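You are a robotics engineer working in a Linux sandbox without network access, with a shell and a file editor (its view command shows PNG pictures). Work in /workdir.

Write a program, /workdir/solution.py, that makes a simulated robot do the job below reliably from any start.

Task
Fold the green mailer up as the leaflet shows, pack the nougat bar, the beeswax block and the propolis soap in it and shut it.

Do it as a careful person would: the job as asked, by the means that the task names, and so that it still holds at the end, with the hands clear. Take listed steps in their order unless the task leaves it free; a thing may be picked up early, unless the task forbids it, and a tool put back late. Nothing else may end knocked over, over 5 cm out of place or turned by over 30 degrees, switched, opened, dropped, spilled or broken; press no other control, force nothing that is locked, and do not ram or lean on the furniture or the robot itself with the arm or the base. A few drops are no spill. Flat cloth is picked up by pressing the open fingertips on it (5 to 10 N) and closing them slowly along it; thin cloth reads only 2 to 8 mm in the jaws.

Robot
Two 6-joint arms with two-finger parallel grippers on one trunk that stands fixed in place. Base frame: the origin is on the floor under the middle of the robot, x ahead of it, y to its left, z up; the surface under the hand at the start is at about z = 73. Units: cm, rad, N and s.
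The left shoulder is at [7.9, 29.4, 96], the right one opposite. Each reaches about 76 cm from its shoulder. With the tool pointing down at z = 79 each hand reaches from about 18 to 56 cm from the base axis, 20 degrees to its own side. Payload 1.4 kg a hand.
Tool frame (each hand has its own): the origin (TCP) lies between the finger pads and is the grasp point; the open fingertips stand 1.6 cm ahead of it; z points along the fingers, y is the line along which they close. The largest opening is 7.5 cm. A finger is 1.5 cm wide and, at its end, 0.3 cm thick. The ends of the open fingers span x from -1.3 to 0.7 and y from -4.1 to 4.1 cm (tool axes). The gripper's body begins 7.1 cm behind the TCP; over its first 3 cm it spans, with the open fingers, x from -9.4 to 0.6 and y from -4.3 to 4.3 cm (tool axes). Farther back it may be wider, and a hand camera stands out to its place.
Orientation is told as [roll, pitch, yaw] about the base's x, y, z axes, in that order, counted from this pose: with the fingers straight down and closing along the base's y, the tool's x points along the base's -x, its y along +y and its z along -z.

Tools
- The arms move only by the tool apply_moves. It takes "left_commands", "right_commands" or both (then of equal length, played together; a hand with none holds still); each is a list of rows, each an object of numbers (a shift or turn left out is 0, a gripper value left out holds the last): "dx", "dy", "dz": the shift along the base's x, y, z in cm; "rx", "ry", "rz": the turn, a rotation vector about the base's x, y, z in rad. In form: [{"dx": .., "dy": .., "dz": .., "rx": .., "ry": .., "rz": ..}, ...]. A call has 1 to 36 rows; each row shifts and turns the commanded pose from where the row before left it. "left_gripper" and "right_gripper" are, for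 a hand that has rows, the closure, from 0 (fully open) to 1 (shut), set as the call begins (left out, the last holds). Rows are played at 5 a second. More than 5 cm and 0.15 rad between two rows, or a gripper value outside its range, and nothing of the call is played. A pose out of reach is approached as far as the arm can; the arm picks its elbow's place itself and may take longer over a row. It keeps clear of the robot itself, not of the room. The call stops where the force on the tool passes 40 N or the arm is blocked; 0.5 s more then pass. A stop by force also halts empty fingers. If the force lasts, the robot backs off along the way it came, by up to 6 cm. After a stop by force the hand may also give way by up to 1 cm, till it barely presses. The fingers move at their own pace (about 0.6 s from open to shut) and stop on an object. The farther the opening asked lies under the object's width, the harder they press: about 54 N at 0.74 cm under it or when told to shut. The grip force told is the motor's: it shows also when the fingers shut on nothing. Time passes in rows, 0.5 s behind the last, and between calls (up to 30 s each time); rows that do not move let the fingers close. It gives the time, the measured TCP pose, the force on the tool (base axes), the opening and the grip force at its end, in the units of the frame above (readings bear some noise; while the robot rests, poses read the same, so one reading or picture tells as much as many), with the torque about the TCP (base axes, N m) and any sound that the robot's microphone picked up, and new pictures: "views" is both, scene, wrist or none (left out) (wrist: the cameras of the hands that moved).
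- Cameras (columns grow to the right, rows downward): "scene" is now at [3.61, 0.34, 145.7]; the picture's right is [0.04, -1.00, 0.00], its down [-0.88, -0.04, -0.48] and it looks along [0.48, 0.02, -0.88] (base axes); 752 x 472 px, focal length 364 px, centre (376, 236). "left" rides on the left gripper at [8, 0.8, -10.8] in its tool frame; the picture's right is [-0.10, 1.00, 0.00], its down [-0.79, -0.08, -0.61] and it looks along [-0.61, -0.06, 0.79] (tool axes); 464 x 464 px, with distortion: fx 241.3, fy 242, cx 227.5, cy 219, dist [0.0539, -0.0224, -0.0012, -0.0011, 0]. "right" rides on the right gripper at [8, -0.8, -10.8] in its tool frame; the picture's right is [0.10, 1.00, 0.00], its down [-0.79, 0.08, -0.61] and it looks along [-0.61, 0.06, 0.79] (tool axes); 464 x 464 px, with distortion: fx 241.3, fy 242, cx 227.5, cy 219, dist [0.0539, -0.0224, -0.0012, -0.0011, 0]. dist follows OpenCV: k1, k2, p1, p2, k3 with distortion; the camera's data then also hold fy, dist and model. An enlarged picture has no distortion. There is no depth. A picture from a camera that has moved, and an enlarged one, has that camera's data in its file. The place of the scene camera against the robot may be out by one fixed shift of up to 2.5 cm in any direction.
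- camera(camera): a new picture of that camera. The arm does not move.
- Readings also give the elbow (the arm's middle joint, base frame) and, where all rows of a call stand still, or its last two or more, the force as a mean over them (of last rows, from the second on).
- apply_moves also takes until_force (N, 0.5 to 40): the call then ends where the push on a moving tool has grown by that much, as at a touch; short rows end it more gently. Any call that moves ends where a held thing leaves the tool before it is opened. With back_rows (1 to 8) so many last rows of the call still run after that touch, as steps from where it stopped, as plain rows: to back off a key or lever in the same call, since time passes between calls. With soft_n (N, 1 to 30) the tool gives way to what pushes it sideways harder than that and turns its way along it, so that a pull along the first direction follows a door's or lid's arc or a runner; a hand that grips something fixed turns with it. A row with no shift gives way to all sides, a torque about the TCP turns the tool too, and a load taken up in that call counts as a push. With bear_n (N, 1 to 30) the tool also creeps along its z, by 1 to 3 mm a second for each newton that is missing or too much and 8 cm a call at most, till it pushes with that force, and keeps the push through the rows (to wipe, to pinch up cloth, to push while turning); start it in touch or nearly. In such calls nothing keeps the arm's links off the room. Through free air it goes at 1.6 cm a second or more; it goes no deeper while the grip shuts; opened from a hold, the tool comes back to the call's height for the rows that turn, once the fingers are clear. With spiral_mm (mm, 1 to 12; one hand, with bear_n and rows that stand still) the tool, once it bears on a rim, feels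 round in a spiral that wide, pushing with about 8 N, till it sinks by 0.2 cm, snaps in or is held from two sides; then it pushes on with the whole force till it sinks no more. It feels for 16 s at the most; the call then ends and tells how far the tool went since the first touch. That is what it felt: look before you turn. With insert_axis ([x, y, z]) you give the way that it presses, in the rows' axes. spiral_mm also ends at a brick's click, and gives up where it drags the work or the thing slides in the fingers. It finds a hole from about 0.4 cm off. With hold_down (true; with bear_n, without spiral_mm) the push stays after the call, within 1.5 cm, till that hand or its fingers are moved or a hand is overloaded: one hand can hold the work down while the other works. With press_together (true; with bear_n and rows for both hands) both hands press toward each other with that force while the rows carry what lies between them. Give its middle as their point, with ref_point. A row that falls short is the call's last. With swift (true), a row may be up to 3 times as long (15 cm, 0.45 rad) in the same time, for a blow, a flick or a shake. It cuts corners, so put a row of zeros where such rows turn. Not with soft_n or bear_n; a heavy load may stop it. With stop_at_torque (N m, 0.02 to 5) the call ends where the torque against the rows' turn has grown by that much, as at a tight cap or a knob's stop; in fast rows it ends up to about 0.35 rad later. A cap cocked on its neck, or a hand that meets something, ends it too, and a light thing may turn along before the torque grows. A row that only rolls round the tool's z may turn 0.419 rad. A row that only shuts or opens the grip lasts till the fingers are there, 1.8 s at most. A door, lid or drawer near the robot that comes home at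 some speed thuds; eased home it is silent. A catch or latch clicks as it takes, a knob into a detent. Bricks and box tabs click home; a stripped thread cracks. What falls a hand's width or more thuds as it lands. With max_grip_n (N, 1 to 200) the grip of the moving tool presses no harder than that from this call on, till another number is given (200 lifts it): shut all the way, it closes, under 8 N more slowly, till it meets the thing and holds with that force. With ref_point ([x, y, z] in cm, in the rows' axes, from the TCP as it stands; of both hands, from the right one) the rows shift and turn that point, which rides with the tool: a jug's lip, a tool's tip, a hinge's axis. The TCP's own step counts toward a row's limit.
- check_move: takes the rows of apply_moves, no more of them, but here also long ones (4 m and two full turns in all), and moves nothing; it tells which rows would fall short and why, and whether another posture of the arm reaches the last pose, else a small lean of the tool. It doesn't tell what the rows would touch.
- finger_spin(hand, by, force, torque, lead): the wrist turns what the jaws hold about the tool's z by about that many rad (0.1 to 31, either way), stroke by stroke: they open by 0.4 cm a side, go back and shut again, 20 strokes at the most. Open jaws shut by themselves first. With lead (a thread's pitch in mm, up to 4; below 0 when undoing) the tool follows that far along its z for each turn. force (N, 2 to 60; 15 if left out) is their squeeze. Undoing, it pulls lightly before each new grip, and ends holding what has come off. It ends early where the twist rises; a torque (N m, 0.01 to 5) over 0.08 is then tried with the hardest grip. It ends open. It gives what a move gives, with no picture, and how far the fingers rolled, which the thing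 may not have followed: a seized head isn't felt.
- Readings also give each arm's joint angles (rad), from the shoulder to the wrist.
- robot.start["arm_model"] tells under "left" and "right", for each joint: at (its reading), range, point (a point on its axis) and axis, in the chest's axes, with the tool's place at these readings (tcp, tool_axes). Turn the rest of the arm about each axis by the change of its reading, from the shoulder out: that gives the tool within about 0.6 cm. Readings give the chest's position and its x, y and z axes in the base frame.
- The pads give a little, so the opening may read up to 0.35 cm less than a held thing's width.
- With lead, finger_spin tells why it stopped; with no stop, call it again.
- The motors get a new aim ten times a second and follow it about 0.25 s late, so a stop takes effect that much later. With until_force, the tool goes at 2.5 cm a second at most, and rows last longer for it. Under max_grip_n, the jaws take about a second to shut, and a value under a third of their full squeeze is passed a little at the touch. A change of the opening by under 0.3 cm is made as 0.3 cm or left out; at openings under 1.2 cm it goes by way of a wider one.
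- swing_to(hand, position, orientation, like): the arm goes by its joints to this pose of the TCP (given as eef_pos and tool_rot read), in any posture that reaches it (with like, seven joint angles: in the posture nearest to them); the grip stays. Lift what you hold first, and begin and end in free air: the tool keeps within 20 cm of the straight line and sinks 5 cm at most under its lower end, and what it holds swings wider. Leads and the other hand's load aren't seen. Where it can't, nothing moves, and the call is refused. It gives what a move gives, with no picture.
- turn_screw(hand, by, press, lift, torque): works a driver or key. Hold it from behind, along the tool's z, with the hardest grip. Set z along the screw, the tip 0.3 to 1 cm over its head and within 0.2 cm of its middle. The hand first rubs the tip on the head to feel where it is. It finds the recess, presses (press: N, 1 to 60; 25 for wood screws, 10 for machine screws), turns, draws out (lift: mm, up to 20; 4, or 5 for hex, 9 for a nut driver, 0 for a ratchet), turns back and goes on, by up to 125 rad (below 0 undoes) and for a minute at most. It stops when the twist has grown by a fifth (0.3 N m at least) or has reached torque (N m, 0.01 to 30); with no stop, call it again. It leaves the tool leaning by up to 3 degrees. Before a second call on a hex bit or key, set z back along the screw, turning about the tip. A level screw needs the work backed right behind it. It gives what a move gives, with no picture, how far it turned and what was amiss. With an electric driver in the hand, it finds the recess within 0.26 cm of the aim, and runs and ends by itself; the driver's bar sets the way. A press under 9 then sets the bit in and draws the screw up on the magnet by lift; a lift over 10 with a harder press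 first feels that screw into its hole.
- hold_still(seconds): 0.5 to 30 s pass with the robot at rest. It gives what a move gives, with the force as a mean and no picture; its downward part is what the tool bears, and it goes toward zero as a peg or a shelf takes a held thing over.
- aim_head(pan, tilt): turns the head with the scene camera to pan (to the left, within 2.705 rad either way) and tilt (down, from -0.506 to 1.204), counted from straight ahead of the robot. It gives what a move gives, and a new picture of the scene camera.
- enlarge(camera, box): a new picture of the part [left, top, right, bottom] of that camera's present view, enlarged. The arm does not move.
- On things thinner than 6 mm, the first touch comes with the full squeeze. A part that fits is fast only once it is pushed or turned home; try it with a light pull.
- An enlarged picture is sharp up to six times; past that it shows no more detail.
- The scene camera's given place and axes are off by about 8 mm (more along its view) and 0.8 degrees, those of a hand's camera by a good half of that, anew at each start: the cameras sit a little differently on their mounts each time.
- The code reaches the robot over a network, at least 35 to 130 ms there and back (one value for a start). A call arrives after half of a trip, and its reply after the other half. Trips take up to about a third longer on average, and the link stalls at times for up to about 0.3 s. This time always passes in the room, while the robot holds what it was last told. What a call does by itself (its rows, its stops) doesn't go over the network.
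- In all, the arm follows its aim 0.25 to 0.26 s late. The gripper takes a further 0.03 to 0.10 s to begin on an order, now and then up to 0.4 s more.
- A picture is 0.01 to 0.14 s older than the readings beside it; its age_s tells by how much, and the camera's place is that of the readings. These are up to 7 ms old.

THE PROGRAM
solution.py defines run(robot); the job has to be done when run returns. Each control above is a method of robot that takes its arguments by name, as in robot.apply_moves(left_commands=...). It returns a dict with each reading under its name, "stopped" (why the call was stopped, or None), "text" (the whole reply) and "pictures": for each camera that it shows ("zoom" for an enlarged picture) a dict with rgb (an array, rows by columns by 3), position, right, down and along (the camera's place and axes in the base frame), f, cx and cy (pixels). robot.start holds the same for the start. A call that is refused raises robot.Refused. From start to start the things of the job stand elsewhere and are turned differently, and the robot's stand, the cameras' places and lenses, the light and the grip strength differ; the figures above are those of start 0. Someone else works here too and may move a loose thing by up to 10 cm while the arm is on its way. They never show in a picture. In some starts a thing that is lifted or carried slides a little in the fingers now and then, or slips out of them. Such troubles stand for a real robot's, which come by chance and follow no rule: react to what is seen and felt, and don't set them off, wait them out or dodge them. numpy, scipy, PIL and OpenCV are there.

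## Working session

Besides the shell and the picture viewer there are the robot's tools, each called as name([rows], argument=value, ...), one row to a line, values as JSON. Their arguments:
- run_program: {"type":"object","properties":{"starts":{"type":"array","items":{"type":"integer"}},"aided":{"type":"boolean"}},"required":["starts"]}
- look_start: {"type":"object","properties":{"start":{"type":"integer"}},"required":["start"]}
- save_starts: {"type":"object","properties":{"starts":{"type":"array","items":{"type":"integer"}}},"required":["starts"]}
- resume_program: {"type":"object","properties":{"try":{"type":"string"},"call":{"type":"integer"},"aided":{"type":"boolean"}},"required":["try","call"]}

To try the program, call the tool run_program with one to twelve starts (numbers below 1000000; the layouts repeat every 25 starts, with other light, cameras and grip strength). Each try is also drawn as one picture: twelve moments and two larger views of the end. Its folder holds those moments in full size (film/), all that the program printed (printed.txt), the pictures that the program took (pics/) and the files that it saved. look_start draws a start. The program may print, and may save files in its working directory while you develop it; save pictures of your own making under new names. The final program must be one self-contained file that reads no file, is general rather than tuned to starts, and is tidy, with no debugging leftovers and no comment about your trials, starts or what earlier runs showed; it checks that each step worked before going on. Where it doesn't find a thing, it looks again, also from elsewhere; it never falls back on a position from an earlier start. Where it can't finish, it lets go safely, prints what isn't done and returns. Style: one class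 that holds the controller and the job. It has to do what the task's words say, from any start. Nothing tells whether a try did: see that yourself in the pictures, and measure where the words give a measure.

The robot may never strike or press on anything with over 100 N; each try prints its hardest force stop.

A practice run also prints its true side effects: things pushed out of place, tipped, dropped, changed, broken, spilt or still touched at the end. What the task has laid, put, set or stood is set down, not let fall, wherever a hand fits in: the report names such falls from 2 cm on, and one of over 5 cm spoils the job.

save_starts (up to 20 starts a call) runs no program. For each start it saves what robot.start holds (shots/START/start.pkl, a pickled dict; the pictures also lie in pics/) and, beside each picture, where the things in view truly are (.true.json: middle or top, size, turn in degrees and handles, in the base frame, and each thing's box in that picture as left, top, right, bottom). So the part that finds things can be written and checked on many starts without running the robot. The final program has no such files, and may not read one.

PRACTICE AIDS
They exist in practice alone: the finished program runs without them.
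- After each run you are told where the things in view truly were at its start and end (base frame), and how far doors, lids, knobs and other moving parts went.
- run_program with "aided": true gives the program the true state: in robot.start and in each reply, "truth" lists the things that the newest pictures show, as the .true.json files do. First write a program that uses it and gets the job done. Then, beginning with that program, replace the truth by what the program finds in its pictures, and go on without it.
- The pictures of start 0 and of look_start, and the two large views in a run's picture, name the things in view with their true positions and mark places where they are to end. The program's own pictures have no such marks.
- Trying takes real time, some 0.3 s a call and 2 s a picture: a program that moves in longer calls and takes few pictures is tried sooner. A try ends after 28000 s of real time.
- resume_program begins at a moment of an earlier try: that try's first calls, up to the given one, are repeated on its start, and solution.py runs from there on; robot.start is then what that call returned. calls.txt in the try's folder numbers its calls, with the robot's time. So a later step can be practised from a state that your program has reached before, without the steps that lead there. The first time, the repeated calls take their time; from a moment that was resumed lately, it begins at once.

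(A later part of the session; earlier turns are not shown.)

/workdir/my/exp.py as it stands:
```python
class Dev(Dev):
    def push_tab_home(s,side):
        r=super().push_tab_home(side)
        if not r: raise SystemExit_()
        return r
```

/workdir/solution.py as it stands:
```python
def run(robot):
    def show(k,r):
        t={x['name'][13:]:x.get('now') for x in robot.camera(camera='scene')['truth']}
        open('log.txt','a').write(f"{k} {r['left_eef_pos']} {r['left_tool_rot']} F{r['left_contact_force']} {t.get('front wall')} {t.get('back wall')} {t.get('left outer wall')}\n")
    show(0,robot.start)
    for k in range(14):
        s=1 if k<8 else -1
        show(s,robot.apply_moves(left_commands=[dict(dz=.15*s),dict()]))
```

```bash
cd /workdir && cat src/x_dev.py my/build.py src/y_run.py
```

```text
import sys,pickle,base64,zlib,time,traceback
def P_(*a):
    with open('log.txt','a') as f: print(' '.join(map(str,a)).replace(', ',','),file=f)
def r_(a,n=1): return np.round(np.asarray(a,float),n).tolist()
TN={'front':'front wall','back':'back wall','lid':'lid','flap':'tuck flap'}; AB={'front':'F','back':'B','lid':'L','flap':'T'}
for h_ in ('left','right'):
    for a_,b_,c_ in (('front ear','front ear','fe'),('back ear','back ear','be'),('outer','outer wall','o'),('top','wall top','t'),('inner','inner wall','i'),('wing','lid wing','w')):
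        TN[f'{h_} {a_}']=f'{h_} {b_}'; AB[f'{h_} {a_}']=h_[0].upper()+c_
class Rec:
    def __init__(s,rb,n): s.rb=rb; s.n=n; s.tr={}; s.fresh=set(); s.Refused=rb.Refused; s.start=rb.start; s.note(rb.start); s.t=0
    def note(s,r):
        if r.get('truth'):
            s.fresh={t['name'].replace('green mailer ','') for t in r['truth']}
            for t in r['truth']: s.tr[t['name'].replace('green mailer ','')]=t
        s.t=r.get('t',getattr(s,'t',0))
    def __getattr__(s,n):
        def f(**k):
            s.n+=1; r=getattr(s.rb,n)(**k); s.note(r)
            for h in ('left','right'):
                if k.get(h+'_gripper',1)<.95 and r[h+'_width']<7.5*(1-k[h+'_gripper'])-.45: P_('  WIDTH',s.n,who(),h,round(7.5*(1-k[h+'_gripper']),2),r[h+'_width'],r[h+'_grasp_force'],len(k[h+'_commands']),[(a,b) for a,b in r.items() if a not in s.start and a not in ('pictures','truth','text','stopped')])
            if r.get('heard'): P_('  heard',r['heard'],who())
            if n=='apply_moves' and (r['stopped'] or 'short by' in r['text']): P_('  STOP',s.n,who(),r['stopped'],[v for k,v in r.items() if 'short by' in str(v)+k and k!='text'])
            return r
        return f
def who():
    f=sys._getframe(1)
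    while f and (f.f_code.co_name in ('f','move','go','swing','set_jaws','finish_move','look','check_place','<lambda>','ready','find_good','best_place','both','jaws_at','overfold','carry_good','look_at_walls','look_at_ends','look_at_open_lid','attempt','release','reach_exactly') ): f=f.f_back
    return f'{f.f_code.co_name}:{f.f_lineno}'
class Dev(MailerJob):
    def truth(s,ranges=()):
        tr=s.robot.tr; m=tr.get('green mailer')
        if not m: return ' '.join(f"{AB[k]}={s.box[k]:.0f}" for k in ranges)
        o=f"d{r_([s.box['x']-m['centre'][0],s.box['y']-m['centre'][1],wrap(s.box['yaw']-m['yaw'])])}"+(f" t{m['tilt']}" if m['tilt'] else '')
        for k,n in TN.items():
            if n in s.robot.fresh:
                v=tr[n]['now']
                if k in ranges: o+=f" {AB[k]}={s.box[k]:.0f}/{v:.0f}"
                elif abs(v-s.box[k])>7: o+=f" {AB[k]}({s.box[k]:.0f}/{v:.0f})"
            elif k in ranges: o+=f" {AB[k]}={s.box[k]:.0f}"
        return o
    def track(s,view,box,ranges):
        t=time.process_time(); b,f=super().track(view,box,ranges); s.fit=f; s.cpu=time.process_time()-t
        if SAVE: np.savez_compressed(f'view{s.robot.n}.npz',green=view.green.astype(np.float16),meta=np.array([dict(place=view.place,axes=view.axes,lens=view.lens,box=box,ranges=ranges,res=b,tr=s.robot.tr,fresh=s.robot.fresh)]))
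        return b,f
    def look(s,ranges=None,**e):
        super().look(ranges,**e); P_(f' L{s.robot.n}',who(),r_(s.box_place()),f'{s.fit:.2f}',s.truth(ranges or ()))
    def look_from_side(s,**e):
        super().look_from_side(**e); P_('  side',s.truth(('lid','flap')))
    def find_good(s,view,name,*a,**k):
        g=super().find_good(view,name,*a,**k); t=s.robot.tr.get(name)
        P_(f' G{s.robot.n}',who(),name[:3],g and r_(g[:3]),'EDGE' if g and g.size[1]<2 else '',t and (f"d{r_([g.x-t['centre'][0],g.y-t['centre'][1],wrap(g.yaw-t['yaw'],180)])}" if g else t['centre']),t and t['tilt'] or '')
        return g
    def move(s,paths,*a,**k):
        super().move(paths,*a,**k); w=who()
        for side in paths:
            q=s.joints(side); lim=np.array(s.arms[side]['range'])[JOINTS]; m=np.minimum(q-lim[:,0],lim[:,1]-q)/RAD
            if m.min()<1: P_('  limit',w,HAND[side],m.argmin(),r_(m.min()))
        if w.split(':')[0] in TRACE:
            if TRUTH:
                s.robot.camera(camera='scene'); fr=set(s.robot.fresh)
                for c in ('right','left'):
                    if any(TN[k] not in fr for k in TRUTH): s.robot.camera(camera=c); fr|=s.robot.fresh
                s.robot.fresh=fr
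            P_(f'  {s.robot.n}',w,*(f"{HAND[d][0]}{r_(s.tip(d))} e{r_(s.frame.axes.T@(s.true_pose(d).place-s.aim[d].place)*[d,1,1])} F{np.round(s.frame.axes.T@s.read(d,'contact_force')*[d,1,1]).astype(int).tolist()} w{s.read(d,'width'):.1f}" for d in paths),
               *((f"{AB[k]}={s.robot.tr[TN[k]]['now']:.0f}" for k in TRUTH if TN[k] in s.robot.fresh)))
    def solve_errors(s):
        t=time.process_time(); super().solve_errors(); P_(' cal',len(s.sightings[-1][1]),f'{time.process_time()-t:.1f}s',*(r_(s.arm_error[d][:6]/RAD) for d in SIDES),'touch',[r_((lambda p,a,_:(p+s.arm_error[d][6:9]+a@[.15,0,FINGERTIP])[2]-TABLE)(*s.forward(d,q+s.arm_error[d][:6])),2) for d,q in s.touches])
    def let_go(s):
        P_(' LET GO',s.robot.n,repr(sys.exc_info()[1]))
        if HALT: s.robot.enlarge(camera='scene',box=[230,150,520,340]); P_(s.truth()); raise SystemExit_()
        super().let_go()
    def stages(s):
        def wrapped(f):
            def g():
                P_(f'== {f.__name__} call {s.robot.n} t {s.robot.t}')
                st={k:v for k,v in s.__dict__.items() if k not in ('robot','overview','panels','panel_map') and not k.startswith('edge_')}
                st['reading']={k:v for k,v in s.reading.items() if k not in ('pictures','truth')}
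                if s.overview: st['overview']=s.overview._replace(colour=None,green=np.zeros(s.overview.green.shape,np.uint8))
                open(f'state_{f.__name__}_{s.robot.n}.txt','w').write(base64.b64encode(zlib.compress(pickle.dumps((s.robot.n,plain(st))))).decode())
                if f.__name__==STOP: raise SystemExit_()
                f()
            return g
        L=super().stages(); names=[f.__name__ for f in L]
        return [wrapped(f) for f in L[names.index(FROM) if FROM else 0:]]
class SystemExit_(Exception): pass
def plain(o):
    if hasattr(o,'_fields'): return ('@',type(o).__name__,[plain(x) for x in o])
    if isinstance(o,dict): return {k:plain(v) for k,v in o.items()}
    if isinstance(o,(list,tuple)): return type(o)(plain(x) for x in o)
    return o
def rich(o):
    if isinstance(o,tuple) and len(o)==3 and isinstance(o[0],str) and o[0]=='@': return globals()[o[1]](*map(rich,o[2]))
    if isinstance(o,dict): return {k:rich(v) for k,v in o.items()}
    if isinstance(o,(list,tuple)): return type(o)(rich(x) for x in o)
    return o
def run(robot):
    if STATE:
        n,st=pickle.loads(zlib.decompress(base64.b64decode(STATE))); st=rich(st); rec=Rec(robot,n)
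        rec.start={**st['reading'],**st['arms0']}; j=Dev(rec); j.__dict__.update(st); j.opening={d:j.read(d,'width') for d in SIDES}
    else: j=Dev(Rec(robot,0)); j.arms0={k:robot.start[k] for k in ('arm_model','chest position')}
    try: j.work()
    except SystemExit_: pass
    except Exception: P_(traceback.format_exc()[-900:])
    P_('END',j.robot.n,j.robot.t,len(j.todo))
    if j.robot.tr: j.robot.camera(camera='scene'); P_(' '.join(f"{AB[k]}={j.robot.tr[n]['now']:.0f}" for k,n in TN.items() if n in j.robot.fresh))
"""build.py [final] [from=RUN:stage] [stop=stage] [trace=a,b] [truth=front,back] [halt=1] [save=1]"""
import sys,glob,py_compile
o=dict(a.split('=') if '=' in a else (a,'1') for a in sys.argv[1:])
src=''.join(open(f).read() for f in sorted(glob.glob('/workdir/src/[a-h]_*.py')))
open('/tmp/m.py','w').write(src)
if 'final' in o: src+=open('/workdir/src/y_run.py').read()
else:
    state=fr=None
    if 'from' in o:
        run,fr=o['from'].split(':'); f=glob.glob(f'/workdir/runs/{run}*/state_{fr}_*.txt')[0]; state=open(f).read(); print('resume',f.split('/')[3],'call',f.split('_')[-1][:-4])
    L=lambda k:[x.replace('_',' ') if k=='truth' else x for x in o.get(k,'').split(',') if x]
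    src+=f"\n\nFROM={fr!r}; STOP={o.get('stop')!r}; TRACE={L('trace')!r}; TRUTH={L('truth')!r}; HALT={'halt' in o}; SAVE={'save' in o}\n"+open('/workdir/src/x_dev.py').read()+(open('/workdir/my/exp.py').read() if 'exp' in o else '')+f"STATE={state!r}\n"
open('/workdir/solution.py','w').write(src); py_compile.compile('/workdir/solution.py',doraise=True)


def run(robot):
    MailerJob(robot).work()
```

```bash
cd /workdir && cat src/f_shut.py
```

```text
    # ---------------------------------------------------------------- packing

    def in_box(self, name):
        """The good's place (u, v, turn) on the box's floor, or None."""
        good = self.find_good(self.mailer_view(), name, self.frame.origin[:2] - [5, 8], (10, 16), 0.5)
        if good is None:
            return None
        u, v, _ = self.frame.axes.T @ ([good.x, good.y, TABLE] - self.frame.origin)
        return (u, v, wrap(good.yaw - self.box["yaw"], 180)) if abs(u) < 7 and abs(v) < 4 else None

    def nudge_back(self, side):
        """Spread the jaws in front of the bar, which slides it to the back wall."""
        self.go(side, (0.5, -2, 3.2, 15, 0, 0), jaws=1)
        self.go(side, (0, -2, 0.9, 15, 0, 0))
        self.go(side, (0, -0.7, 0.9, 15, 0, 0), jaws=4.4, rows=4)
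        self.set_jaws(side, 3)

    def pack(self, name):
        self.centre_box()
        self.locate_good(name)
        grasp = self.approach(name, for_packing=True)
        if grasp is None:
            self.park(name)
            grasp = self.approach(name, for_packing=True)
        if grasp is None:
            raise Failure(f"the {name} cannot be taken well")
        side, good, is_bar = grasp.side, self.goods[name], not self.packed
        taken = [np.sign(u) for u, _, _ in list(self.packed.values())[1:]]
        u, v = (0, 1) if is_bar else (3.4 * side * (-taken[0] if taken else side), -1)

        def over(u, v, z):
            x, y, _ = self.point(side * u, v, 0)
            return np.array([x, y, side * wrap(self.box["yaw"] + 90)]), z

        start, (beside, _) = np.array([good.x, good.y, grasp.turn]), over(19, v - 1, 0)
        way = [(start + (beside - start) * share, 3) for share in (0.25, 0.5, 0.75, 1)]
        way += [over(15, v - 1, 6.8), over(u, v, 6.8), over(u, v, 2)]
        self.take(name, grasp)
        self.carry_good(name, grasp, [self.grasp_pose(grasp, *spot) for spot in way])
        self.carry_good(name, grasp, self.grasp_pose(grasp, *over(u, v, 0.85)), step=0.6)
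        self.release(0.5)
        self.withdraw(side, 2.4)
        if is_bar:
            self.nudge_back(side)
        self.go(side, (u + 1, -1, 8, 15, 0, 0), (18, -3, 12, 25, 0, -20))
        self.ready(side)
        self.look()
        place = self.in_box(name)
        if place is not None:
            self.packed[name] = place

    def pack_goods(self):
        for name in GOODS:
            self.repeat(lambda: self.pack(name), lambda: name in self.packed, self.look, tries=4)
            self.todo.remove(f"pack the {name}")

    # ---------------------------------------------------------------- the lid

    def lid_frame(self, lid, flap=None):
        """A frame on the lid's hinge with z along the lid, or the like on the flap's hinge."""
        origin, axes = self.point(0, HALF_DEPTH, WALL_HEIGHT), self.frame.axes @ rotation([lid * RAD, 0, 0])
        if flap is None:
            return Frame(origin, axes)
        return Frame(origin + LID_LENGTH * axes[:, 2], axes @ rotation([flap * RAD, 0, 0]))

    def on_wing(self, side, lid, wing, out, reach, height, back=0):
        """The pose of jaws round a wing, `reach` from its crease and `height` up the lid."""
        frame = self.lid_frame(lid)
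        pose = self.at(side, WING_HINGE + reach + back * sin(out), 0, height + back * cos(out), out, 0, 0, frame=frame)
        return swung(pose, self.point(side * WING_HINGE, 0, 0, frame), frame.axes[:, 2], -side * wing)

    def fold_lid_parts(self):
        """Fold both wings and the flap far in, each while the other hand holds the lid by a wing."""
        def holding(side, lid, wing, back=0):
            return self.on_wing(side, lid, wing, 70, 1.5, 5.2, back)

        def folding(side, lid, wing, off=0):
            return self.on_wing(side, lid, wing, 38, 2 + off, 5)

        def on_flap(lid, flap, back=0, u=3.5):
            return self.at(LEFT, u + back * sin(50), 0, 1.8 + back * cos(50), 50, 0, 0, frame=self.lid_frame(lid, flap))

        def overfold(side):
            self.move({side: [folding(side, -8, wing) for wing in (0, 30, 60, 90, 120, 143)]})
            self.move({side: [folding(side, -8, wing) for wing in (120, 95, 68)]})

        self.centre_box()
        lid, left, right = self.box["lid"], self.box["left wing"], self.box["right wing"]
        self.swing({LEFT: self.on_wing(LEFT, lid, left, 52, 1.5, 5.2, 8), RIGHT: folding(RIGHT, lid, right, 8)},
                   jaws=4, grip=FULL_GRIP)
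        self.move({LEFT: holding(LEFT, lid, left), RIGHT: folding(RIGHT, lid, right)})
        self.move({LEFT: holding(LEFT, lid, left), RIGHT: folding(RIGHT, lid, right)}, jaws=0, rows=4)
        self.move({LEFT: holding(LEFT, -8, 0), RIGHT: folding(RIGHT, -8, 0)})
        overfold(RIGHT)
        self.set_jaws(RIGHT, 2)
        self.move({RIGHT: holding(RIGHT, -8, 68)})
        self.set_jaws(RIGHT, 0)
        self.move({RIGHT: holding(RIGHT, -8, 55)})
        self.set_jaws(LEFT, 2)
        self.move({LEFT: folding(LEFT, -8, 0)})
        self.set_jaws(LEFT, 0)
        overfold(LEFT)
        self.set_jaws(LEFT, 2.5)
        self.move({LEFT: [folding(LEFT, -8, 68, 5), folding(LEFT, -8, 30, 7), on_flap(-8, 0, u=14), on_flap(-8, 0, u=9)]})
        self.move({LEFT: on_flap(-8, 0)}, jaws=4)
        self.set_jaws(LEFT, 0, rows=4)
        for stages in (((-15, 20, 55), (-25, 50, 55), (-32, 80, 55), (-35, 103, 55)),
                       ((-25, 80, 55), (-10, 55, 60), (0, 52, 68))):
            self.move({RIGHT: [holding(RIGHT, lid, wing) for lid, _, wing in stages],
                       LEFT: [on_flap(lid, flap) for lid, flap, _ in stages]})
        self.move({RIGHT: holding(RIGHT, 0, 68), LEFT: on_flap(0, 52)}, jaws=2.5, rows=3)
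        self.move({RIGHT: holding(RIGHT, 0, 68, 6), LEFT: on_flap(0, 52, 7)})
        self.move({side: self.at(side, 17, -2, 12, 25, -10) for side in SIDES}, jaws=0)
        self.box.update({"lid": -12, "flap": 50, "left wing": 68, "right wing": 68})
        self.look_at_open_lid()

    def look_at_open_lid(self):
        self.look({"lid": (-40, 30), "flap": (0, 90), "left wing": (0, 100), "right wing": (0, 100)})

    def crease_lid(self):
        def creased():
            return min(self.box["left wing"], self.box["right wing"]) > 50 and self.box["flap"] > 35

        self.repeat(self.fold_lid_parts, creased, self.look_at_open_lid)

    def look_from_side(self, **expected):
        """From above, a lid looks alike at two angles; the left hand's camera sees it from the side."""
        self.box.update(expected)
        self.swing({LEFT: self.at(LEFT, 19, -4, 10, 50)}, jaws=0, grip=FULL_GRIP)
        seen, _ = self.track(self.hand_view(LEFT)[0], self.box, {"lid": (-30, 93), "flap": (40, 115)})
        self.ready(LEFT)
        self.look(lid=seen["lid"], flap=seen["flap"])

    @staticmethod
    def lid_profile(lid, flap):
        """In the (v, z) plane: the flap's hinge, and the directions along and out of the lid and the flap."""
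        along, outward = (np.array([(-sin(a), cos(a)) for a in (lid, lid + flap)]),
                          np.array([(cos(a), sin(a)) for a in (lid, lid + flap)]))
        return np.array([HALF_DEPTH, WALL_HEIGHT]) + LID_LENGTH * along[0], along, outward

    def paddle(self, side, lid, reach, u, off=0.0):
        """The pose of open jaws with the lower finger against a wing and the upper one on the flap."""
        hinge, along, outward = self.lid_profile(lid, 55)
        v, z = hinge + reach * along[1] + (0.4 + off) * outward[1]
        pose = self.at(side, u - 5.6 * cos(50), v, z, 50, 0, -90, 2.8)
        return swung(pose, self.point(0, v, z), self.frame.axes[:, 0], 0.65 * lid)

    def lower_lid(self):
        """Both hands squeeze the wings in and bring the lid down till the wings are inside the walls."""
        def both(*stages, **options):
            self.move({side: [self.paddle(side, *stage) for stage in stages] for side in SIDES}, **options)

        def reach(lid):
            return np.interp(lid, (0, 30, 58), (3, 2.1, 1.7))

        start = self.box["lid"]
        self.swing({side: self.paddle(side, start, reach(start), 16, 1.2) for side in SIDES}, jaws=5.6, grip=FULL_GRIP)
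        both((start, reach(start), 10.5, 1.2))
        self.check_place(1.5)
        both((start, reach(start), 8, 1), (start, reach(start), 6.6, 0.5), step=0.7)
        both(*((lid, reach(lid), 6.6) for lid in (-3, 6, 18, 30, 44) if lid > start), (58, 1.7, 7.2), step=0.7)
        self.move({RIGHT: [self.paddle(RIGHT, 58, 1.4, 8, 1), self.paddle(RIGHT, 58, 1.4, 14, 2),
                           self.at(RIGHT, 12, -2, 14, 35, -5, -50)]}, step=1.5)
        self.box.update({"lid": 49, "flap": 68, "left wing": 90, "right wing": 90})
        self.look()

    def wedge(self, lid, flap, reach, gap, opening, effort=0.0, down=0.0, bias=(0, 0), lift=0.0):
        """Poses for the right jaws astride the flap's crease and for the left hand as a backstop.

        The front finger is on the flap, `reach` from its crease; the back one is `gap` off the lid.
        """
        hinge, along, outward = self.lid_profile(lid, flap)
        front = hinge + reach * along[1] + 0.1 * outward[1]
        rise = (hinge - front) @ outward[0] + 0.3 + gap
        span = rise * outward[0] - np.sqrt(opening ** 2 - rise ** 2) * along[0]
        force = -effort * RAD * min(flap - 50, 0.47 * flap + 5) / reach * outward[1] - down * outward[0] + bias
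        return {RIGHT: self.at(RIGHT, 1.5, front[0], front[1] + lift, 22, -np.arctan2(span[1], span[0]) / RAD, 0,
                               opening / 2, (0, *force)),
                LEFT: self.at(LEFT, -0.5, 5.25, 4, 55, 5, push=(0, -0.85 * max(force[0], 0), 0))}

    def tuck_flap(self):
        """Bend the flap in behind the front wall while the lid goes down."""
        self.move({RIGHT: [self.at(RIGHT, 10, -3, 14, 28, -10, -10), self.wedge(51, 66, 2.9, 1, 6.2, lift=3.5)[RIGHT]]},
                  jaws=6.2)
        poses = self.wedge(51, 68, 2.9, 1, 6.2, 17, 1)
        self.move({RIGHT: poses[RIGHT]}, step=1)
        self.move({LEFT: [self.paddle(LEFT, 58, 1.7, 8, 1), self.paddle(LEFT, 58, 1.7, 14, 2), self.at(LEFT, 13, 7, 8, 55)]})
        self.go(LEFT, (9, 7.5, 5, 55, 5), (-0.5, 6.5, 4, 55, 5), jaws=0)
        self.move(poses, step=1)
        bias = np.zeros(2)
        for stage in ((54, 85, 2.9, 0.2, 5.2, 17, 1), (55, 102, 2.9, 0, 4.4, 17, 2), (56, 113, 2.9, -0.2, 3.7, 17, 3.5),
                      (61, 113, 2.9, -0.5, 3.7, 17, 4.5), (67, 111, 2.7, -0.6, 3.7, 15, 4.5),
                      (73, 106, 2.2, -0.6, 3.7, 10, 4.5), (79, 97, 1.7, -0.6, 3.7, 3, 4)):
            poses = self.wedge(*stage, bias)
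            self.move(poses, jaws={RIGHT: stage[4]}, rows=4)
            bias = bias - 2 * (self.frame.axes.T @ (self.true_pose(RIGHT).place - poses[RIGHT].place))[1:]
        self.move({RIGHT: self.at(RIGHT, 1.5, -6, 7, 22, -18, 0, 3), LEFT: self.at(LEFT, -0.5, 6.5, 4, 55, 5)},
                  jaws={RIGHT: 6}, step=1)
        self.move({RIGHT: self.at(RIGHT, 2, -6.5, 11, 22, -18, 0, 3), LEFT: self.at(LEFT, 14, 7, 8, 55)})
        self.move({RIGHT: self.at(RIGHT, 15, -2, 14, 45, -10, -30), LEFT: self.at(LEFT, 20, 2, 12, 40)})
        self.look_from_side(lid=76, flap=98)

    def press_lid(self):
        slant = 20, -10, -30
        self.swing({RIGHT: self.at(RIGHT, 2, -3, 12, *slant)}, jaws=0, grip=FULL_GRIP)
        self.go(RIGHT, (0, -3, 8.5, *slant))
        self.go(RIGHT, (0, -3.2, 5.3, *slant), (0, -3.2, 4.6, *slant), step=0.7)
        self.go(RIGHT, (0, -3, 8, *slant), (15, -2, 12, 45, -10))
        self.ready(RIGHT)
        self.look_from_side(lid=90, flap=90)

    def shut_lid(self):
        def close():
            if self.box["lid"] < 60:
                self.lower_lid()
                self.tuck_flap()
            if self.box["lid"] >= 60:
                self.press_lid()

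        self.repeat(close, lambda: self.box["lid"] > 83, self.look_from_side, tries=5)
        self.todo.remove("shut the mailer")

    # ---------------------------------------------------------------- the job

    def check_place(self, limit, ranges=None, **expected):
        """Look again, and fail if the mailer is no longer where the hands expect it."""
        before = self.box_place()
        self.look(ranges, **expected)
        shift = wrap(self.box_place() - before)
        if np.hypot(*shift[:2]) + abs(shift[2]) / 6 > limit:
            raise Failure("the mailer has moved")

    def withdraw(self, side, distance):
        """Draw the hand back along its fingers."""
        pose = self.aim[side]
        self.move({side: Pose(pose.place - distance * pose.axes[:, 2], pose.axes)})

    def let_go(self):
        """Set down what is held, open the jaws and take both hands up and aside."""
        if self.held:
            self.attempt(self.put_back)
            self.held = None
        for side in sorted(SIDES, key=lambda side: -self.tip(side)[2]):
            self.aim[side] = self.true_pose(side)
            self.attempt(lambda: self.set_jaws(side, min(FULL_OPENING, self.read(side, "width") + 2.5)))
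            self.attempt(lambda: self.withdraw(side, np.clip(11 - self.tip(side)[2], 0.1, 9)))
            self.attempt(lambda: self.ready(side))

    def attempt(self, step):
        try:
            step()
        except (Failure, self.robot.Refused) as trouble:
            print(f"going on: {trouble}")

    def repeat(self, step, done, look_again, tries=3):
        """Do a step until its check holds; after trouble, let go and look again."""
        for _ in range(tries):
            if done():
                return
            try:
                step()
            except Failure as trouble:
                print(f"trying again: {trouble}")
                self.let_go()
                look_again()
        if not done():
            raise Failure("a step did not work after several tries")

    def survey(self):
        self.stand_aside()
        self.reading = self.robot.aim_head(pan=0, tilt=1.07)
        self.find_mailer()
        self.note_backdrop()
        self.table_edge = np.vstack(self.outlines(self.box))[:, 0].min()
        self.home = np.clip(self.table_edge + 7.5, 38.5, 41.5)
        self.calibrate(STATIONS[:6])

    def recalibrate(self):
        self.calibrate(STATIONS[6:])

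    def stages(self):
        return [self.survey, self.clear_table, self.lay_sideways, self.recalibrate, self.fold_ends,
                self.face_front, self.fold_ears_and_sides, self.lock_sides, self.pack_goods, self.crease_lid,
                self.shut_lid]

    def work(self):
        try:
            for stage in self.stages():
                stage()
        except (Failure, self.robot.Refused) as trouble:
            print(f"stopped: {trouble}; not done: {', '.join(self.todo)}")
            self.let_go()
```

```bash
cd /workdir && grep -n "def " src/c_vision.py src/d_goods.py && cat runs/108*/log.txt | cut -c1-200 | head -90
```

```text
src/c_vision.py:3:    def view(self, picture, place, axes):
src/c_vision.py:14:    def given_pose(picture):
src/c_vision.py:18:    def scene_camera(self, given, error):
src/c_vision.py:21:    def hand_camera(self, side, given, error):
src/c_vision.py:27:    def scene_view(self, top_left=None, bottom_right=None):
src/c_vision.py:43:    def hand_view(self, side):
src/c_vision.py:51:    def project(view, points):
src/c_vision.py:65:    def pixel_values(image, pixels):
src/c_vision.py:68:    def from_above(self, view, image, corner, shape, cell, height=0.0):
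src/c_vision.py:76:    def shadow(view, polygons, corner, shape, cell, height=0.0):
src/c_vision.py:86:    def card_or_wood(view):
src/c_vision.py:92:    def sample_blank(self):
src/c_vision.py:112:    def panel_under(self, flat):
src/c_vision.py:116:    def placements(self, box):
src/c_vision.py:129:    def outlines(self, box):
src/c_vision.py:132:    def edges(self, box, eye, chosen=slice(None), thickness=CARD):
src/c_vision.py:141:    def card_on_rays(self, box, eye, points):
src/c_vision.py:150:    def visible_edges(self, view, box):
src/c_vision.py:167:    def match_edges(self, view, box, reach, beyond):
src/c_vision.py:179:    def agreement(self, view, box):
src/c_vision.py:186:    def cut_edges_seen(self, view, lines, box):
src/c_vision.py:192:    def search_mailer(self, view, box, yaws, corner, shape, cell):
src/c_vision.py:208:    def refine(self, view, box, keys, reaches):
src/c_vision.py:215:            def misses(change):
src/c_vision.py:229:    def find_mailer(self):
src/c_vision.py:238:    def note_backdrop(self):
src/c_vision.py:246:    def mailer_view(self):
src/c_vision.py:251:    def track(self, view, box, ranges):
src/c_vision.py:263:        def score(box):
src/c_vision.py:268:        def scanned(box, key, values):
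src/c_vision.py:271:        def shifted(box, reach):
src/c_vision.py:277:        def settled(box):
src/c_vision.py:291:    def look(self, ranges=None, **expected):
src/c_vision.py:301:    def update_frame(self):
src/c_vision.py:307:    def block_outline(x, y, yaw, size):
src/c_vision.py:314:    def find_good(self, view, name, corner, extent, least=0.6):
src/c_vision.py:325:        def best_place(middle, extent, cell, yaws, sizes):
src/c_vision.py:351:    def locate_camera(self, view, reaches):
src/c_vision.py:353:        def moved(change):
src/c_vision.py:363:            def misses(change):
src/c_vision.py:373:    def roughly_aligned(self, view):
src/c_vision.py:383:            def values(image, offset):
src/c_vision.py:393:    def sighting(self, camera, given, view, reaches):
src/c_vision.py:404:    def solve_errors(self):
src/c_vision.py:410:        def misses(values):
src/c_vision.py:441:    def calibrate(self, stations):
src/d_goods.py:4:    def locate_good(self, name):
src/d_goods.py:22:    def grasp_pose(self, grasp, place, z=0.55, back=0.0):
src/d_goods.py:29:    def grasps(self, good, for_packing):
src/d_goods.py:45:    def choose_grasp(self, good, for_packing):
src/d_goods.py:55:    def approach(self, name, for_packing):
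src/d_goods.py:57:        def lies_as_before(seen):
src/d_goods.py:83:    def take(self, name, grasp):
src/d_goods.py:94:    def release(self, play):
src/d_goods.py:99:    def put_back(self):
src/d_goods.py:111:    def carry_good(self, name, grasp, path, step=3.0):
src/d_goods.py:118:    def swept_points(self):
src/d_goods.py:126:    def out_of_the_way(self, x, y, size):
src/d_goods.py:129:    def parking_path(self, name, grasp):
src/d_goods.py:149:    def park(self, name):
src/d_goods.py:164:    def clear_table(self):
src/d_goods.py:168:        def well_placed(name):
0 [38.97, 7.39, 75.65] [-0.057, -0.646, 0.058] F[0.6, -0.7, 3.4] 93.1 89.7 17.6
1 [38.92, 7.39, 75.69] [-0.056, -0.644, 0.056] F[1.9, -0.8, 1.3] 93.1 89.7 17.6
1 [38.71, 7.4, 75.7] [-0.047, -0.635, 0.051] F[1.2, 0.8, 0.7] 93.0 89.6 17.6
1 [38.53, 7.48, 75.77] [-0.045, -0.628, 0.051] F[1.6, -1.2, 1.0] 93.0 89.6 17.6
1 [38.4, 7.57, 75.82] [-0.043, -0.621, 0.049] F[0.8, 0.2, -1.2] 93.0 89.6 17.6
1 [38.23, 7.67, 75.87] [-0.042, -0.613, 0.047] F[0.9, -1.5, -1.9] 93.0 89.6 17.6
1 [38.13, 7.74, 75.94] [-0.037, -0.608, 0.044] F[1.4, -0.8, -1.1] 93.0 89.6 17.6
1 [37.98, 7.82, 76.05] [-0.031, -0.602, 0.04] F[1.3, -1.3, -2.0] 93.0 89.6 17.6
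1 [37.86, 7.94, 76.16] [-0.026, -0.599, 0.036] F[0.8, -0.7, -1.1] 93.0 89.6 17.6
-1 [37.88, 7.93, 76.14] [-0.026, -0.599, 0.035] F[-2.6, 1.3, 0.1] 93.0 89.6 17.6
-1 [37.88, 7.85, 76.05] [-0.028, -0.6, 0.035] F[0.0, 1.3, 1.9] 93.0 89.6 17.6
-1 [37.98, 7.82, 75.92] [-0.033, -0.604, 0.038] F[0.4, -0.7, 1.6] 93.0 89.6 17.6
-1 [38.1, 7.77, 75.83] [-0.035, -0.606, 0.04] F[-2.4, 1.7, 4.9] 92.9 89.6 17.6
-1 [38.14, 7.72, 75.77] [-0.038, -0.611, 0.042] F[-1.3, 1.5, 5.5] 92.9 89.5 17.6
-1 [38.35, 7.65, 75.72] [-0.04, -0.618, 0.045] F[-3.1, 2.8, 7.7] 92.9 89.5 17.6
```

```bash
cd /workdir && sed -n 238,303p src/c_vision.py
```

```text
    def note_backdrop(self):
        """Remember where the head camera sees green that is not the mailer, such as the leaflet's drawings."""
        own = np.zeros(self.overview.green.shape, np.uint8)
        for outline in self.outlines(self.box):
            cv2.fillPoly(own, [np.int32(self.project(self.overview, outline)[0])], 1)
        foreign = (self.overview.green > 0.62) & (cv2.dilate(own, np.ones((13, 13))) == 0)
        self.backdrop = cv2.dilate(foreign.astype(np.uint8), np.ones((5, 5)))

    def mailer_view(self):
        corners = np.vstack(self.outlines(self.box))
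        pixels = self.project(self.overview, corners)[0]
        return self.scene_view(pixels.min(0) - 16, pixels.max(0) + 16)

    def track(self, view, box, ranges):
        """Fit the mailer's place and the named creases, each within its range. Also gives the share fitted."""
        cell = 0.2
        corner, shape = np.array([box["x"] - 25, box["y"] - 30]), (280, 300)
        width = int(0.6 * view.lens["f"] / np.linalg.norm(view.place - [box["x"], box["y"], TABLE])) | 1
        closed = cv2.morphologyEx(view.green, cv2.MORPH_CLOSE, cv2.getStructuringElement(cv2.MORPH_ELLIPSE, (width,) * 2))
        lines = cv2.GaussianBlur(np.clip((closed - view.green - 0.15) * 2, 0, 1) * (closed > 0.68), (0, 0), width / 8)
        seen = self.from_above(view, self.card_or_wood(view._replace(green=closed)), corner, shape, cell)
        if "dist" not in view.lens:
            foreign = self.from_above(view._replace(lens=self.overview.lens), self.backdrop, corner, shape, cell)
            seen = np.minimum(seen, 1 - foreign)

        def score(box):
            covered = self.shadow(view, self.outlines(box), corner, shape, cell)
            return ((covered * seen).sum() * cell ** 2 + 0.5 * self.agreement(view, box)
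                    + 2 * self.cut_edges_seen(view, lines, box))

        def scanned(box, key, values):
            return max(({**box, key: float(value)} for value in values), key=score)

        def shifted(box, reach):
            mask = self.shadow(view, self.outlines(box), corner, shape, cell)
            steps = int(reach / cell)
            column, row = cv2.minMaxLoc(cv2.matchTemplate(np.pad(seen, steps), mask, cv2.TM_CCORR))[3]
            return {**box, "x": box["x"] + (row - steps) * cell, "y": box["y"] + (column - steps) * cell}

        def settled(box):
            for key, (low, high) in ranges.items():
                box = scanned(box, key, [box[key], *np.arange(low, high + 1, 3)])
            return self.refine(view, box, ["x", "y", "yaw", *ranges], (0.6, 0.35))

        moved = max((shifted({**box, "yaw": box["yaw"] + by}, 4) for by in range(-12, 13, 3)), key=score)
        moved = self.refine(view, moved, ["x", "y", "yaw"], (0.8, 0.4))
        box = settled(max(settled(box), settled(moved), key=score))
        covered = self.shadow(view, self.outlines(box), corner, shape, cell) > 0
        card = seen > 0.5
        near = cv2.dilate(covered.astype(np.uint8), np.ones((15, 15))) > 0
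        wrong = (covered & (seen < -0.5)).sum() + (card & near & ~covered).sum()
        return box, 1 - wrong / max((covered & card).sum(), 1)

    def look(self, ranges=None, **expected):
        """See where the mailer is and how the named creases stand."""
        self.box.update(expected)
        box, fitted = self.track(self.mailer_view(), self.box, ranges or {})
        if fitted < 0.65:
            self.find_mailer()
            box, fitted = self.track(self.mailer_view(), self.box, ranges or {})
        self.box = box
        self.update_frame()

    def update_frame(self):
        self.frame = table_frame(self.box["x"], self.box["y"], self.box["yaw"] - 90 * self.front_side)

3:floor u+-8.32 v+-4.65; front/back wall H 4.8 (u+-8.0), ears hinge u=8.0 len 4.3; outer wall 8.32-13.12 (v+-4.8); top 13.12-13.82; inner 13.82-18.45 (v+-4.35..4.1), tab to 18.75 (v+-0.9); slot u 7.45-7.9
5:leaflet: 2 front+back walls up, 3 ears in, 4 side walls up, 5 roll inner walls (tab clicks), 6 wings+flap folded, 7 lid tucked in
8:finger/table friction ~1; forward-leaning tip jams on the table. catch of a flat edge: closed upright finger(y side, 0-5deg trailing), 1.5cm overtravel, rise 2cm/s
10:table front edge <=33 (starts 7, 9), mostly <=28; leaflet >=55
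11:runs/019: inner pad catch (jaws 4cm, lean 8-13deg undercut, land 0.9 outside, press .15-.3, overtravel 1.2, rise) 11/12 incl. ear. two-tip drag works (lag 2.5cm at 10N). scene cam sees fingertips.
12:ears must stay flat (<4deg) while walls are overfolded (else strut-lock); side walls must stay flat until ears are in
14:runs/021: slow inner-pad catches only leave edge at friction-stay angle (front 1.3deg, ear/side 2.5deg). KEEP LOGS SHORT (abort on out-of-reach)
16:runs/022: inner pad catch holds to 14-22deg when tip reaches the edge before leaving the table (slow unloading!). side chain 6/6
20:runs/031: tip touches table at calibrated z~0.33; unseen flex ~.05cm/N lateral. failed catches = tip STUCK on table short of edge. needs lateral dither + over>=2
24:runs/034,035: start15 LEFT arm is really ~6.5deg off (not due to joint limit) -> wrist fit needs coarse +-60px search. far+high+upright hits joint 4 end
```

```bash
cd /workdir && grep -H -E "square_walls.* F=[0-9]+/(8[3-9]|9)" runs/09[4-9]*/log.txt runs/10*/log.txt | sed 's/runs\///; s/\/log.txt//' | cut -c1-130 | head -40; ls runs/*/view*.npz | head -20; sed -n 86,228p src/c_vision.py
```

```text
096_start118: L276 square_walls:1329 [40.1,-0.1,-87.3] 0.94 d[0.2,0.6,0.7] t2 F=90/91 B=86/87 Lo(40/24)
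098_start118: L276 square_walls:1339 [40.0,-0.0,-88.0] 0.94 d[0.1,0.6,0.0] t1 F=91/91 B=86/87 Lo(40/22)
099_start118: L288 square_walls:1339 [40.1,-0.1,-88.5] 0.94 d[0.2,0.6,0.5] t2 F=90/91 B=86/87 Lo(40/24)
102_start118: L298 square_walls:1352 [39.4,-0.8,-88.5] 0.96 d[0.1,0.5,0.5] t1 F=92/92 B=89/90 Lo(40/14)
103_start100: L297 square_walls:1355 [39.2,0.2,-86.6] 0.97 d[-0.0,0.5,-0.6] F=90/88 B=83/86 Lo(41/24)
103_start103: L296 square_walls:1355 [39.3,0.4,-87.3] 0.95 d[-0.7,0.3,-0.3] t1 F=93/92 B=86/88 Lo(40/25)
103_start105: L288 square_walls:1355 [38.9,-0.9,-91.2] 0.89 d[-1.0,-0.9,-0.2] t2 F=89/91 B=65/87 Lo(40/27)
103_start105: L324 square_walls:1355 [38.8,-0.0,-90.5] 0.91 d[-0.9,-0.2,-0.5] t2 F=91/91 B=64/87
103_start105: L360 square_walls:1355 [38.7,0.6,-92.5] 0.91 d[-0.9,-0.1,-0.5] t2 F=90/91 B=59/84
103_start105: L397 square_walls:1355 [39.1,0.9,-91.1] 0.91 d[-1.0,-0.2,-0.1] t3 F=88/90 B=62/88
103_start105: L433 square_walls:1355 [39.0,1.2,-89.7] 0.91 d[-1.0,-0.2,0.3] t2 F=90/90 B=75/86
103_start118: L353 square_walls:1355 [39.1,-1.8,-96.4] 0.98 d[0.2,0.6,0.6] t1 F=91/91 B=86/87 Lo(39/27)
103_start124: L302 square_walls:1355 [40.1,-0.1,-91.9] 0.95 d[0.1,-0.0,0.1] t1 F=91/91 B=87/89 Lo(39/20)
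105_start103: L306 square_walls:1370 [39.5,0.2,-86.4] 0.96 d[-0.7,0.3,-0.4] F=95/93 B=85/87 Lo(40/17)
107_start103: L355 square_walls:1371 [39.3,0.4,-86.6] 0.94 d[-0.7,0.3,0.4] F=94/93 B=88/90 Lo(40/18)
runs/081_start40/view100.npz
runs/081_start40/view103.npz
runs/081_start40/view109.npz
runs/081_start40/view112.npz
runs/081_start40/view118.npz
runs/081_start40/view121.npz
runs/081_start40/view127.npz
runs/081_start40/view130.npz
runs/081_start40/view136.npz
runs/081_start40/view25.npz
runs/081_start40/view4.npz
runs/081_start40/view67.npz
runs/081_start40/view73.npz
runs/081_start40/view76.npz
runs/081_start40/view82.npz
runs/081_start40/view85.npz
runs/081_start40/view91.npz
runs/081_start40/view94.npz
runs/082_start40/view106.npz
runs/082_start40/view111.npz
    def card_or_wood(view):
        """+1 where the picture shows card, -1 where it shows the table, 0 elsewhere."""
        return (view.green > 0.68).astype(np.float32) - (view.green < 0.22)

    # ---------------------------------------------------- model of the mailer

    def sample_blank(self):
        """A map of which panel lies where on the blank, and points along all panel edges."""
        self.panel_map = np.full((500, 500), -1, np.int16)
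        for index, panel in enumerate(self.panels):
            cv2.fillPoly(self.panel_map, [np.int32(np.round(panel.outline[:, 1::-1] * 10 + 250))], index)
        points, normals, owners = [], [], []
        for index, panel in enumerate(self.panels):
            for start, end in zip(panel.outline, np.roll(panel.outline, -1, 0)):
                count = int(np.linalg.norm(end - start) / 0.45)
                points += [start + (end - start) * (k + 0.5) / count for k in range(count)]
                normals += [np.cross(unit(end - start), UP)] * count
                owners += [index] * count
        self.edge_points, self.edge_normals, self.edge_owners = map(np.array, (points, normals, owners))
        beyond = self.panel_under(self.edge_points + 0.15 * self.edge_normals)
        parents = [panel.parent for panel in self.panels]
        names = [panel.name for panel in self.panels]
        self.edge_is_cut = np.array([
            other < 0 or (parents[other] != names[own] and parents[own] != names[other])
            for own, other in zip(self.edge_owners, beyond)])

    def panel_under(self, flat):
        cells = np.clip(np.round(flat[..., :2] * 10 + 250), 0, 499).astype(int)
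        return self.panel_map[cells[..., 0], cells[..., 1]]

    def placements(self, box):
        """For each panel the turn and shift that take it from the flat blank to the base frame."""
        placed = {}
        for panel in self.panels:
            if panel.parent is None:
                placed[panel.name] = rotation(UP * box["yaw"] * RAD), np.array([box["x"], box["y"], TABLE + CARD / 2])
                continue
            turn, shift = placed[panel.parent]
            angle = box[panel.name] * RAD
            folded = turn @ rotation([panel.outward[1] * angle, -panel.outward[0] * angle, 0])
            placed[panel.name] = folded, shift + (turn - folded) @ panel.hinge
        return np.array([turn for turn, _ in placed.values()]), np.array([shift for _, shift in placed.values()])

    def outlines(self, box):
        return [panel.outline @ turn.T + shift for panel, turn, shift in zip(self.panels, *self.placements(box))]

    def edges(self, box, eye, chosen=slice(None), thickness=CARD):
        """The edge points on the faces turned to the eye, with their outward and lengthwise directions."""
        turns, shifts = (placed[self.edge_owners[chosen]] for placed in self.placements(box))
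        points = np.einsum("nij,nj->ni", turns, self.edge_points[chosen]) + shifts
        normals = np.einsum("nij,nj->ni", turns, self.edge_normals[chosen])
        faces = turns[:, :, 2]
        facing = np.clip((unit(eye - points) * faces).sum(1, keepdims=True) * 20, -1, 1)
        return points + faces * facing * thickness / 2, normals, np.cross(faces, normals)

    def card_on_rays(self, box, eye, points):
        """For each panel and point: how far behind the point the ray from the eye meets the panel."""
        turns, shifts = self.placements(box)
        starts = np.einsum("pji,pj->pi", turns, eye - shifts)[:, None]
        rays = (points - eye) @ turns
        share = -starts[..., 2] / np.where(np.abs(rays[..., 2]) < 1e-6, 1e-6, rays[..., 2])
        hit = self.panel_under(starts + rays * share[..., None]) == np.arange(len(turns))[:, None]
        return np.where(hit, (share - 1) * np.linalg.norm(points - eye, axis=1), np.inf)

    def visible_edges(self, view, box):
        """The edge points at which green should end in the picture: indices, pixels and normals there."""
        points, normals, lengthwise = self.edges(box, view.place)
        rays = unit(points - view.place)
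        outward = unit(np.cross(lengthwise, rays))
        outward *= np.sign((outward * normals).sum(1, keepdims=True))
        behind = self.card_on_rays(box, view.place, points + 0.25 * outward)
        alone = np.isinf(behind).all(0)
        bared = self.edge_is_cut & ((normals * rays).sum(1) < -0.45) & (behind.min(0) > -0.6)
        pixels, depth = self.project(view, points)
        inside = ((pixels > 4) & (pixels < np.array(view.green.shape[::-1]) - 4)).all(1)
        chosen = np.flatnonzero((alone | bared) & inside & (rays @ view.axes[:, 2] > 0.55))
        along = unit(self.project(view, points + 0.1 * lengthwise)[0] - pixels)
        across = along[:, ::-1] * [1, -1]
        across *= np.sign(((self.project(view, points + 0.1 * outward)[0] - pixels) * across).sum(1, keepdims=True))
        return chosen, pixels[chosen], across[chosen]

    def match_edges(self, view, box, reach, beyond):
        """Where green truly ends near each visible edge point, searched `reach` pixels each way."""
        chosen, pixels, across = self.visible_edges(view, box)
        offsets = np.arange(-reach - 2.5, reach + 2.6, 0.5)
        green = self.pixel_values(view.green, pixels[:, None] + offsets[:, None] * across[:, None])
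        drop = green[:, 3:-7] - green[:, 7:-3]
        score = np.where((green[:, :-10] > 0.7) & (green[:, 10:] < beyond),
                         drop * (1 - 0.4 * np.abs(offsets[5:-5]) / reach), 0)
        found = score.max(1) > 0.15
        spots = pixels + offsets[5:-5][score.argmax(1)][:, None] * across
        return chosen[found], spots[found], across[found]

    def agreement(self, view, box):
        """The length of the model's edges that the picture bears out."""
        _, pixels, across = self.visible_edges(view, box)
        step = across * max(1.5, 0.14 * view.lens["f"] / np.linalg.norm(view.place - [box["x"], box["y"], TABLE]))
        inside, outside = self.pixel_values(view.green, pixels - step), self.pixel_values(view.green, pixels + step)
        return 0.45 * (np.clip((inside - 0.55) / 0.3, 0, 1) * np.clip((0.6 - outside) / 0.4, 0, 1)).sum()

    def cut_edges_seen(self, view, lines, box):
        """The length of the model's cut edges that show as brown lines on the green."""
        points, normals, _ = self.edges(box, view.place, thickness=0)
        facing = self.edge_is_cut & ((normals * unit(points - view.place)).sum(1) < -0.4)
        return 0.45 * self.pixel_values(lines, self.project(view, points[facing])[0]).sum()

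    def search_mailer(self, view, box, yaws, corner, shape, cell):
        """The place at which the mailer's outline best covers what is green, and the share covered."""
        seen = self.from_above(view, self.card_or_wood(view), corner, shape, cell)
        size = int(76 / cell)
        seen = np.pad(seen, size // 2)
        origin = np.array([box["x"], box["y"]]) - size // 2 * cell
        best = (-np.inf,)
        for yaw in yaws:
            mask = self.shadow(view, self.outlines({**box, "yaw": yaw}), origin, (size, size), cell)
            rim = cv2.dilate(mask, np.ones((int(3 / cell) | 1,) * 2)) - mask
            _, score, _, (column, row) = cv2.minMaxLoc(cv2.matchTemplate(seen, mask - 0.5 * rim, cv2.TM_CCORR))
            if score > best[0]:
                best = score, corner[0] + row * cell, corner[1] + column * cell, yaw, mask.sum() + 0.5 * rim.sum()
        score, x, y, yaw, full = best
        return {**box, "x": x, "y": y, "yaw": wrap(yaw)}, score / full

    def refine(self, view, box, keys, reaches):
        """Fit the named values of the box to the edges in the picture."""
        scale = np.linalg.norm(view.place - [box["x"], box["y"], TABLE]) / view.lens["f"]
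        spread = np.array([2.0 if key in ("x", "y") else 8.0 for key in keys])
        for reach in reaches:
            chosen, spots, across = self.match_edges(view, box, max(2, round(reach / scale)), 0.5)

            def misses(change):
                changed = {**box, **{key: box[key] + by for key, by in zip(keys, change)}}
                pixels = self.project(view, self.edges(changed, view.place, chosen)[0])[0]
                return ((pixels - spots) * across).sum(1) * scale

            start = misses(np.zeros(len(keys)))
            slopes = np.array([(misses(step) - start) / step.sum() for step in np.diag(spread / 100)]).T
            change = np.zeros(len(keys))
            for _ in range(5):
                weight = 1 / (1 + ((start + slopes @ change) / (reach / 3)) ** 2) / 0.15 ** 2
                change = -np.linalg.solve(slopes.T * weight @ slopes + np.diag(spread ** -2.0), slopes.T * weight @ start)
            box = {**box, **{key: box[key] + by for key, by in zip(keys, change)}}
        return box
```

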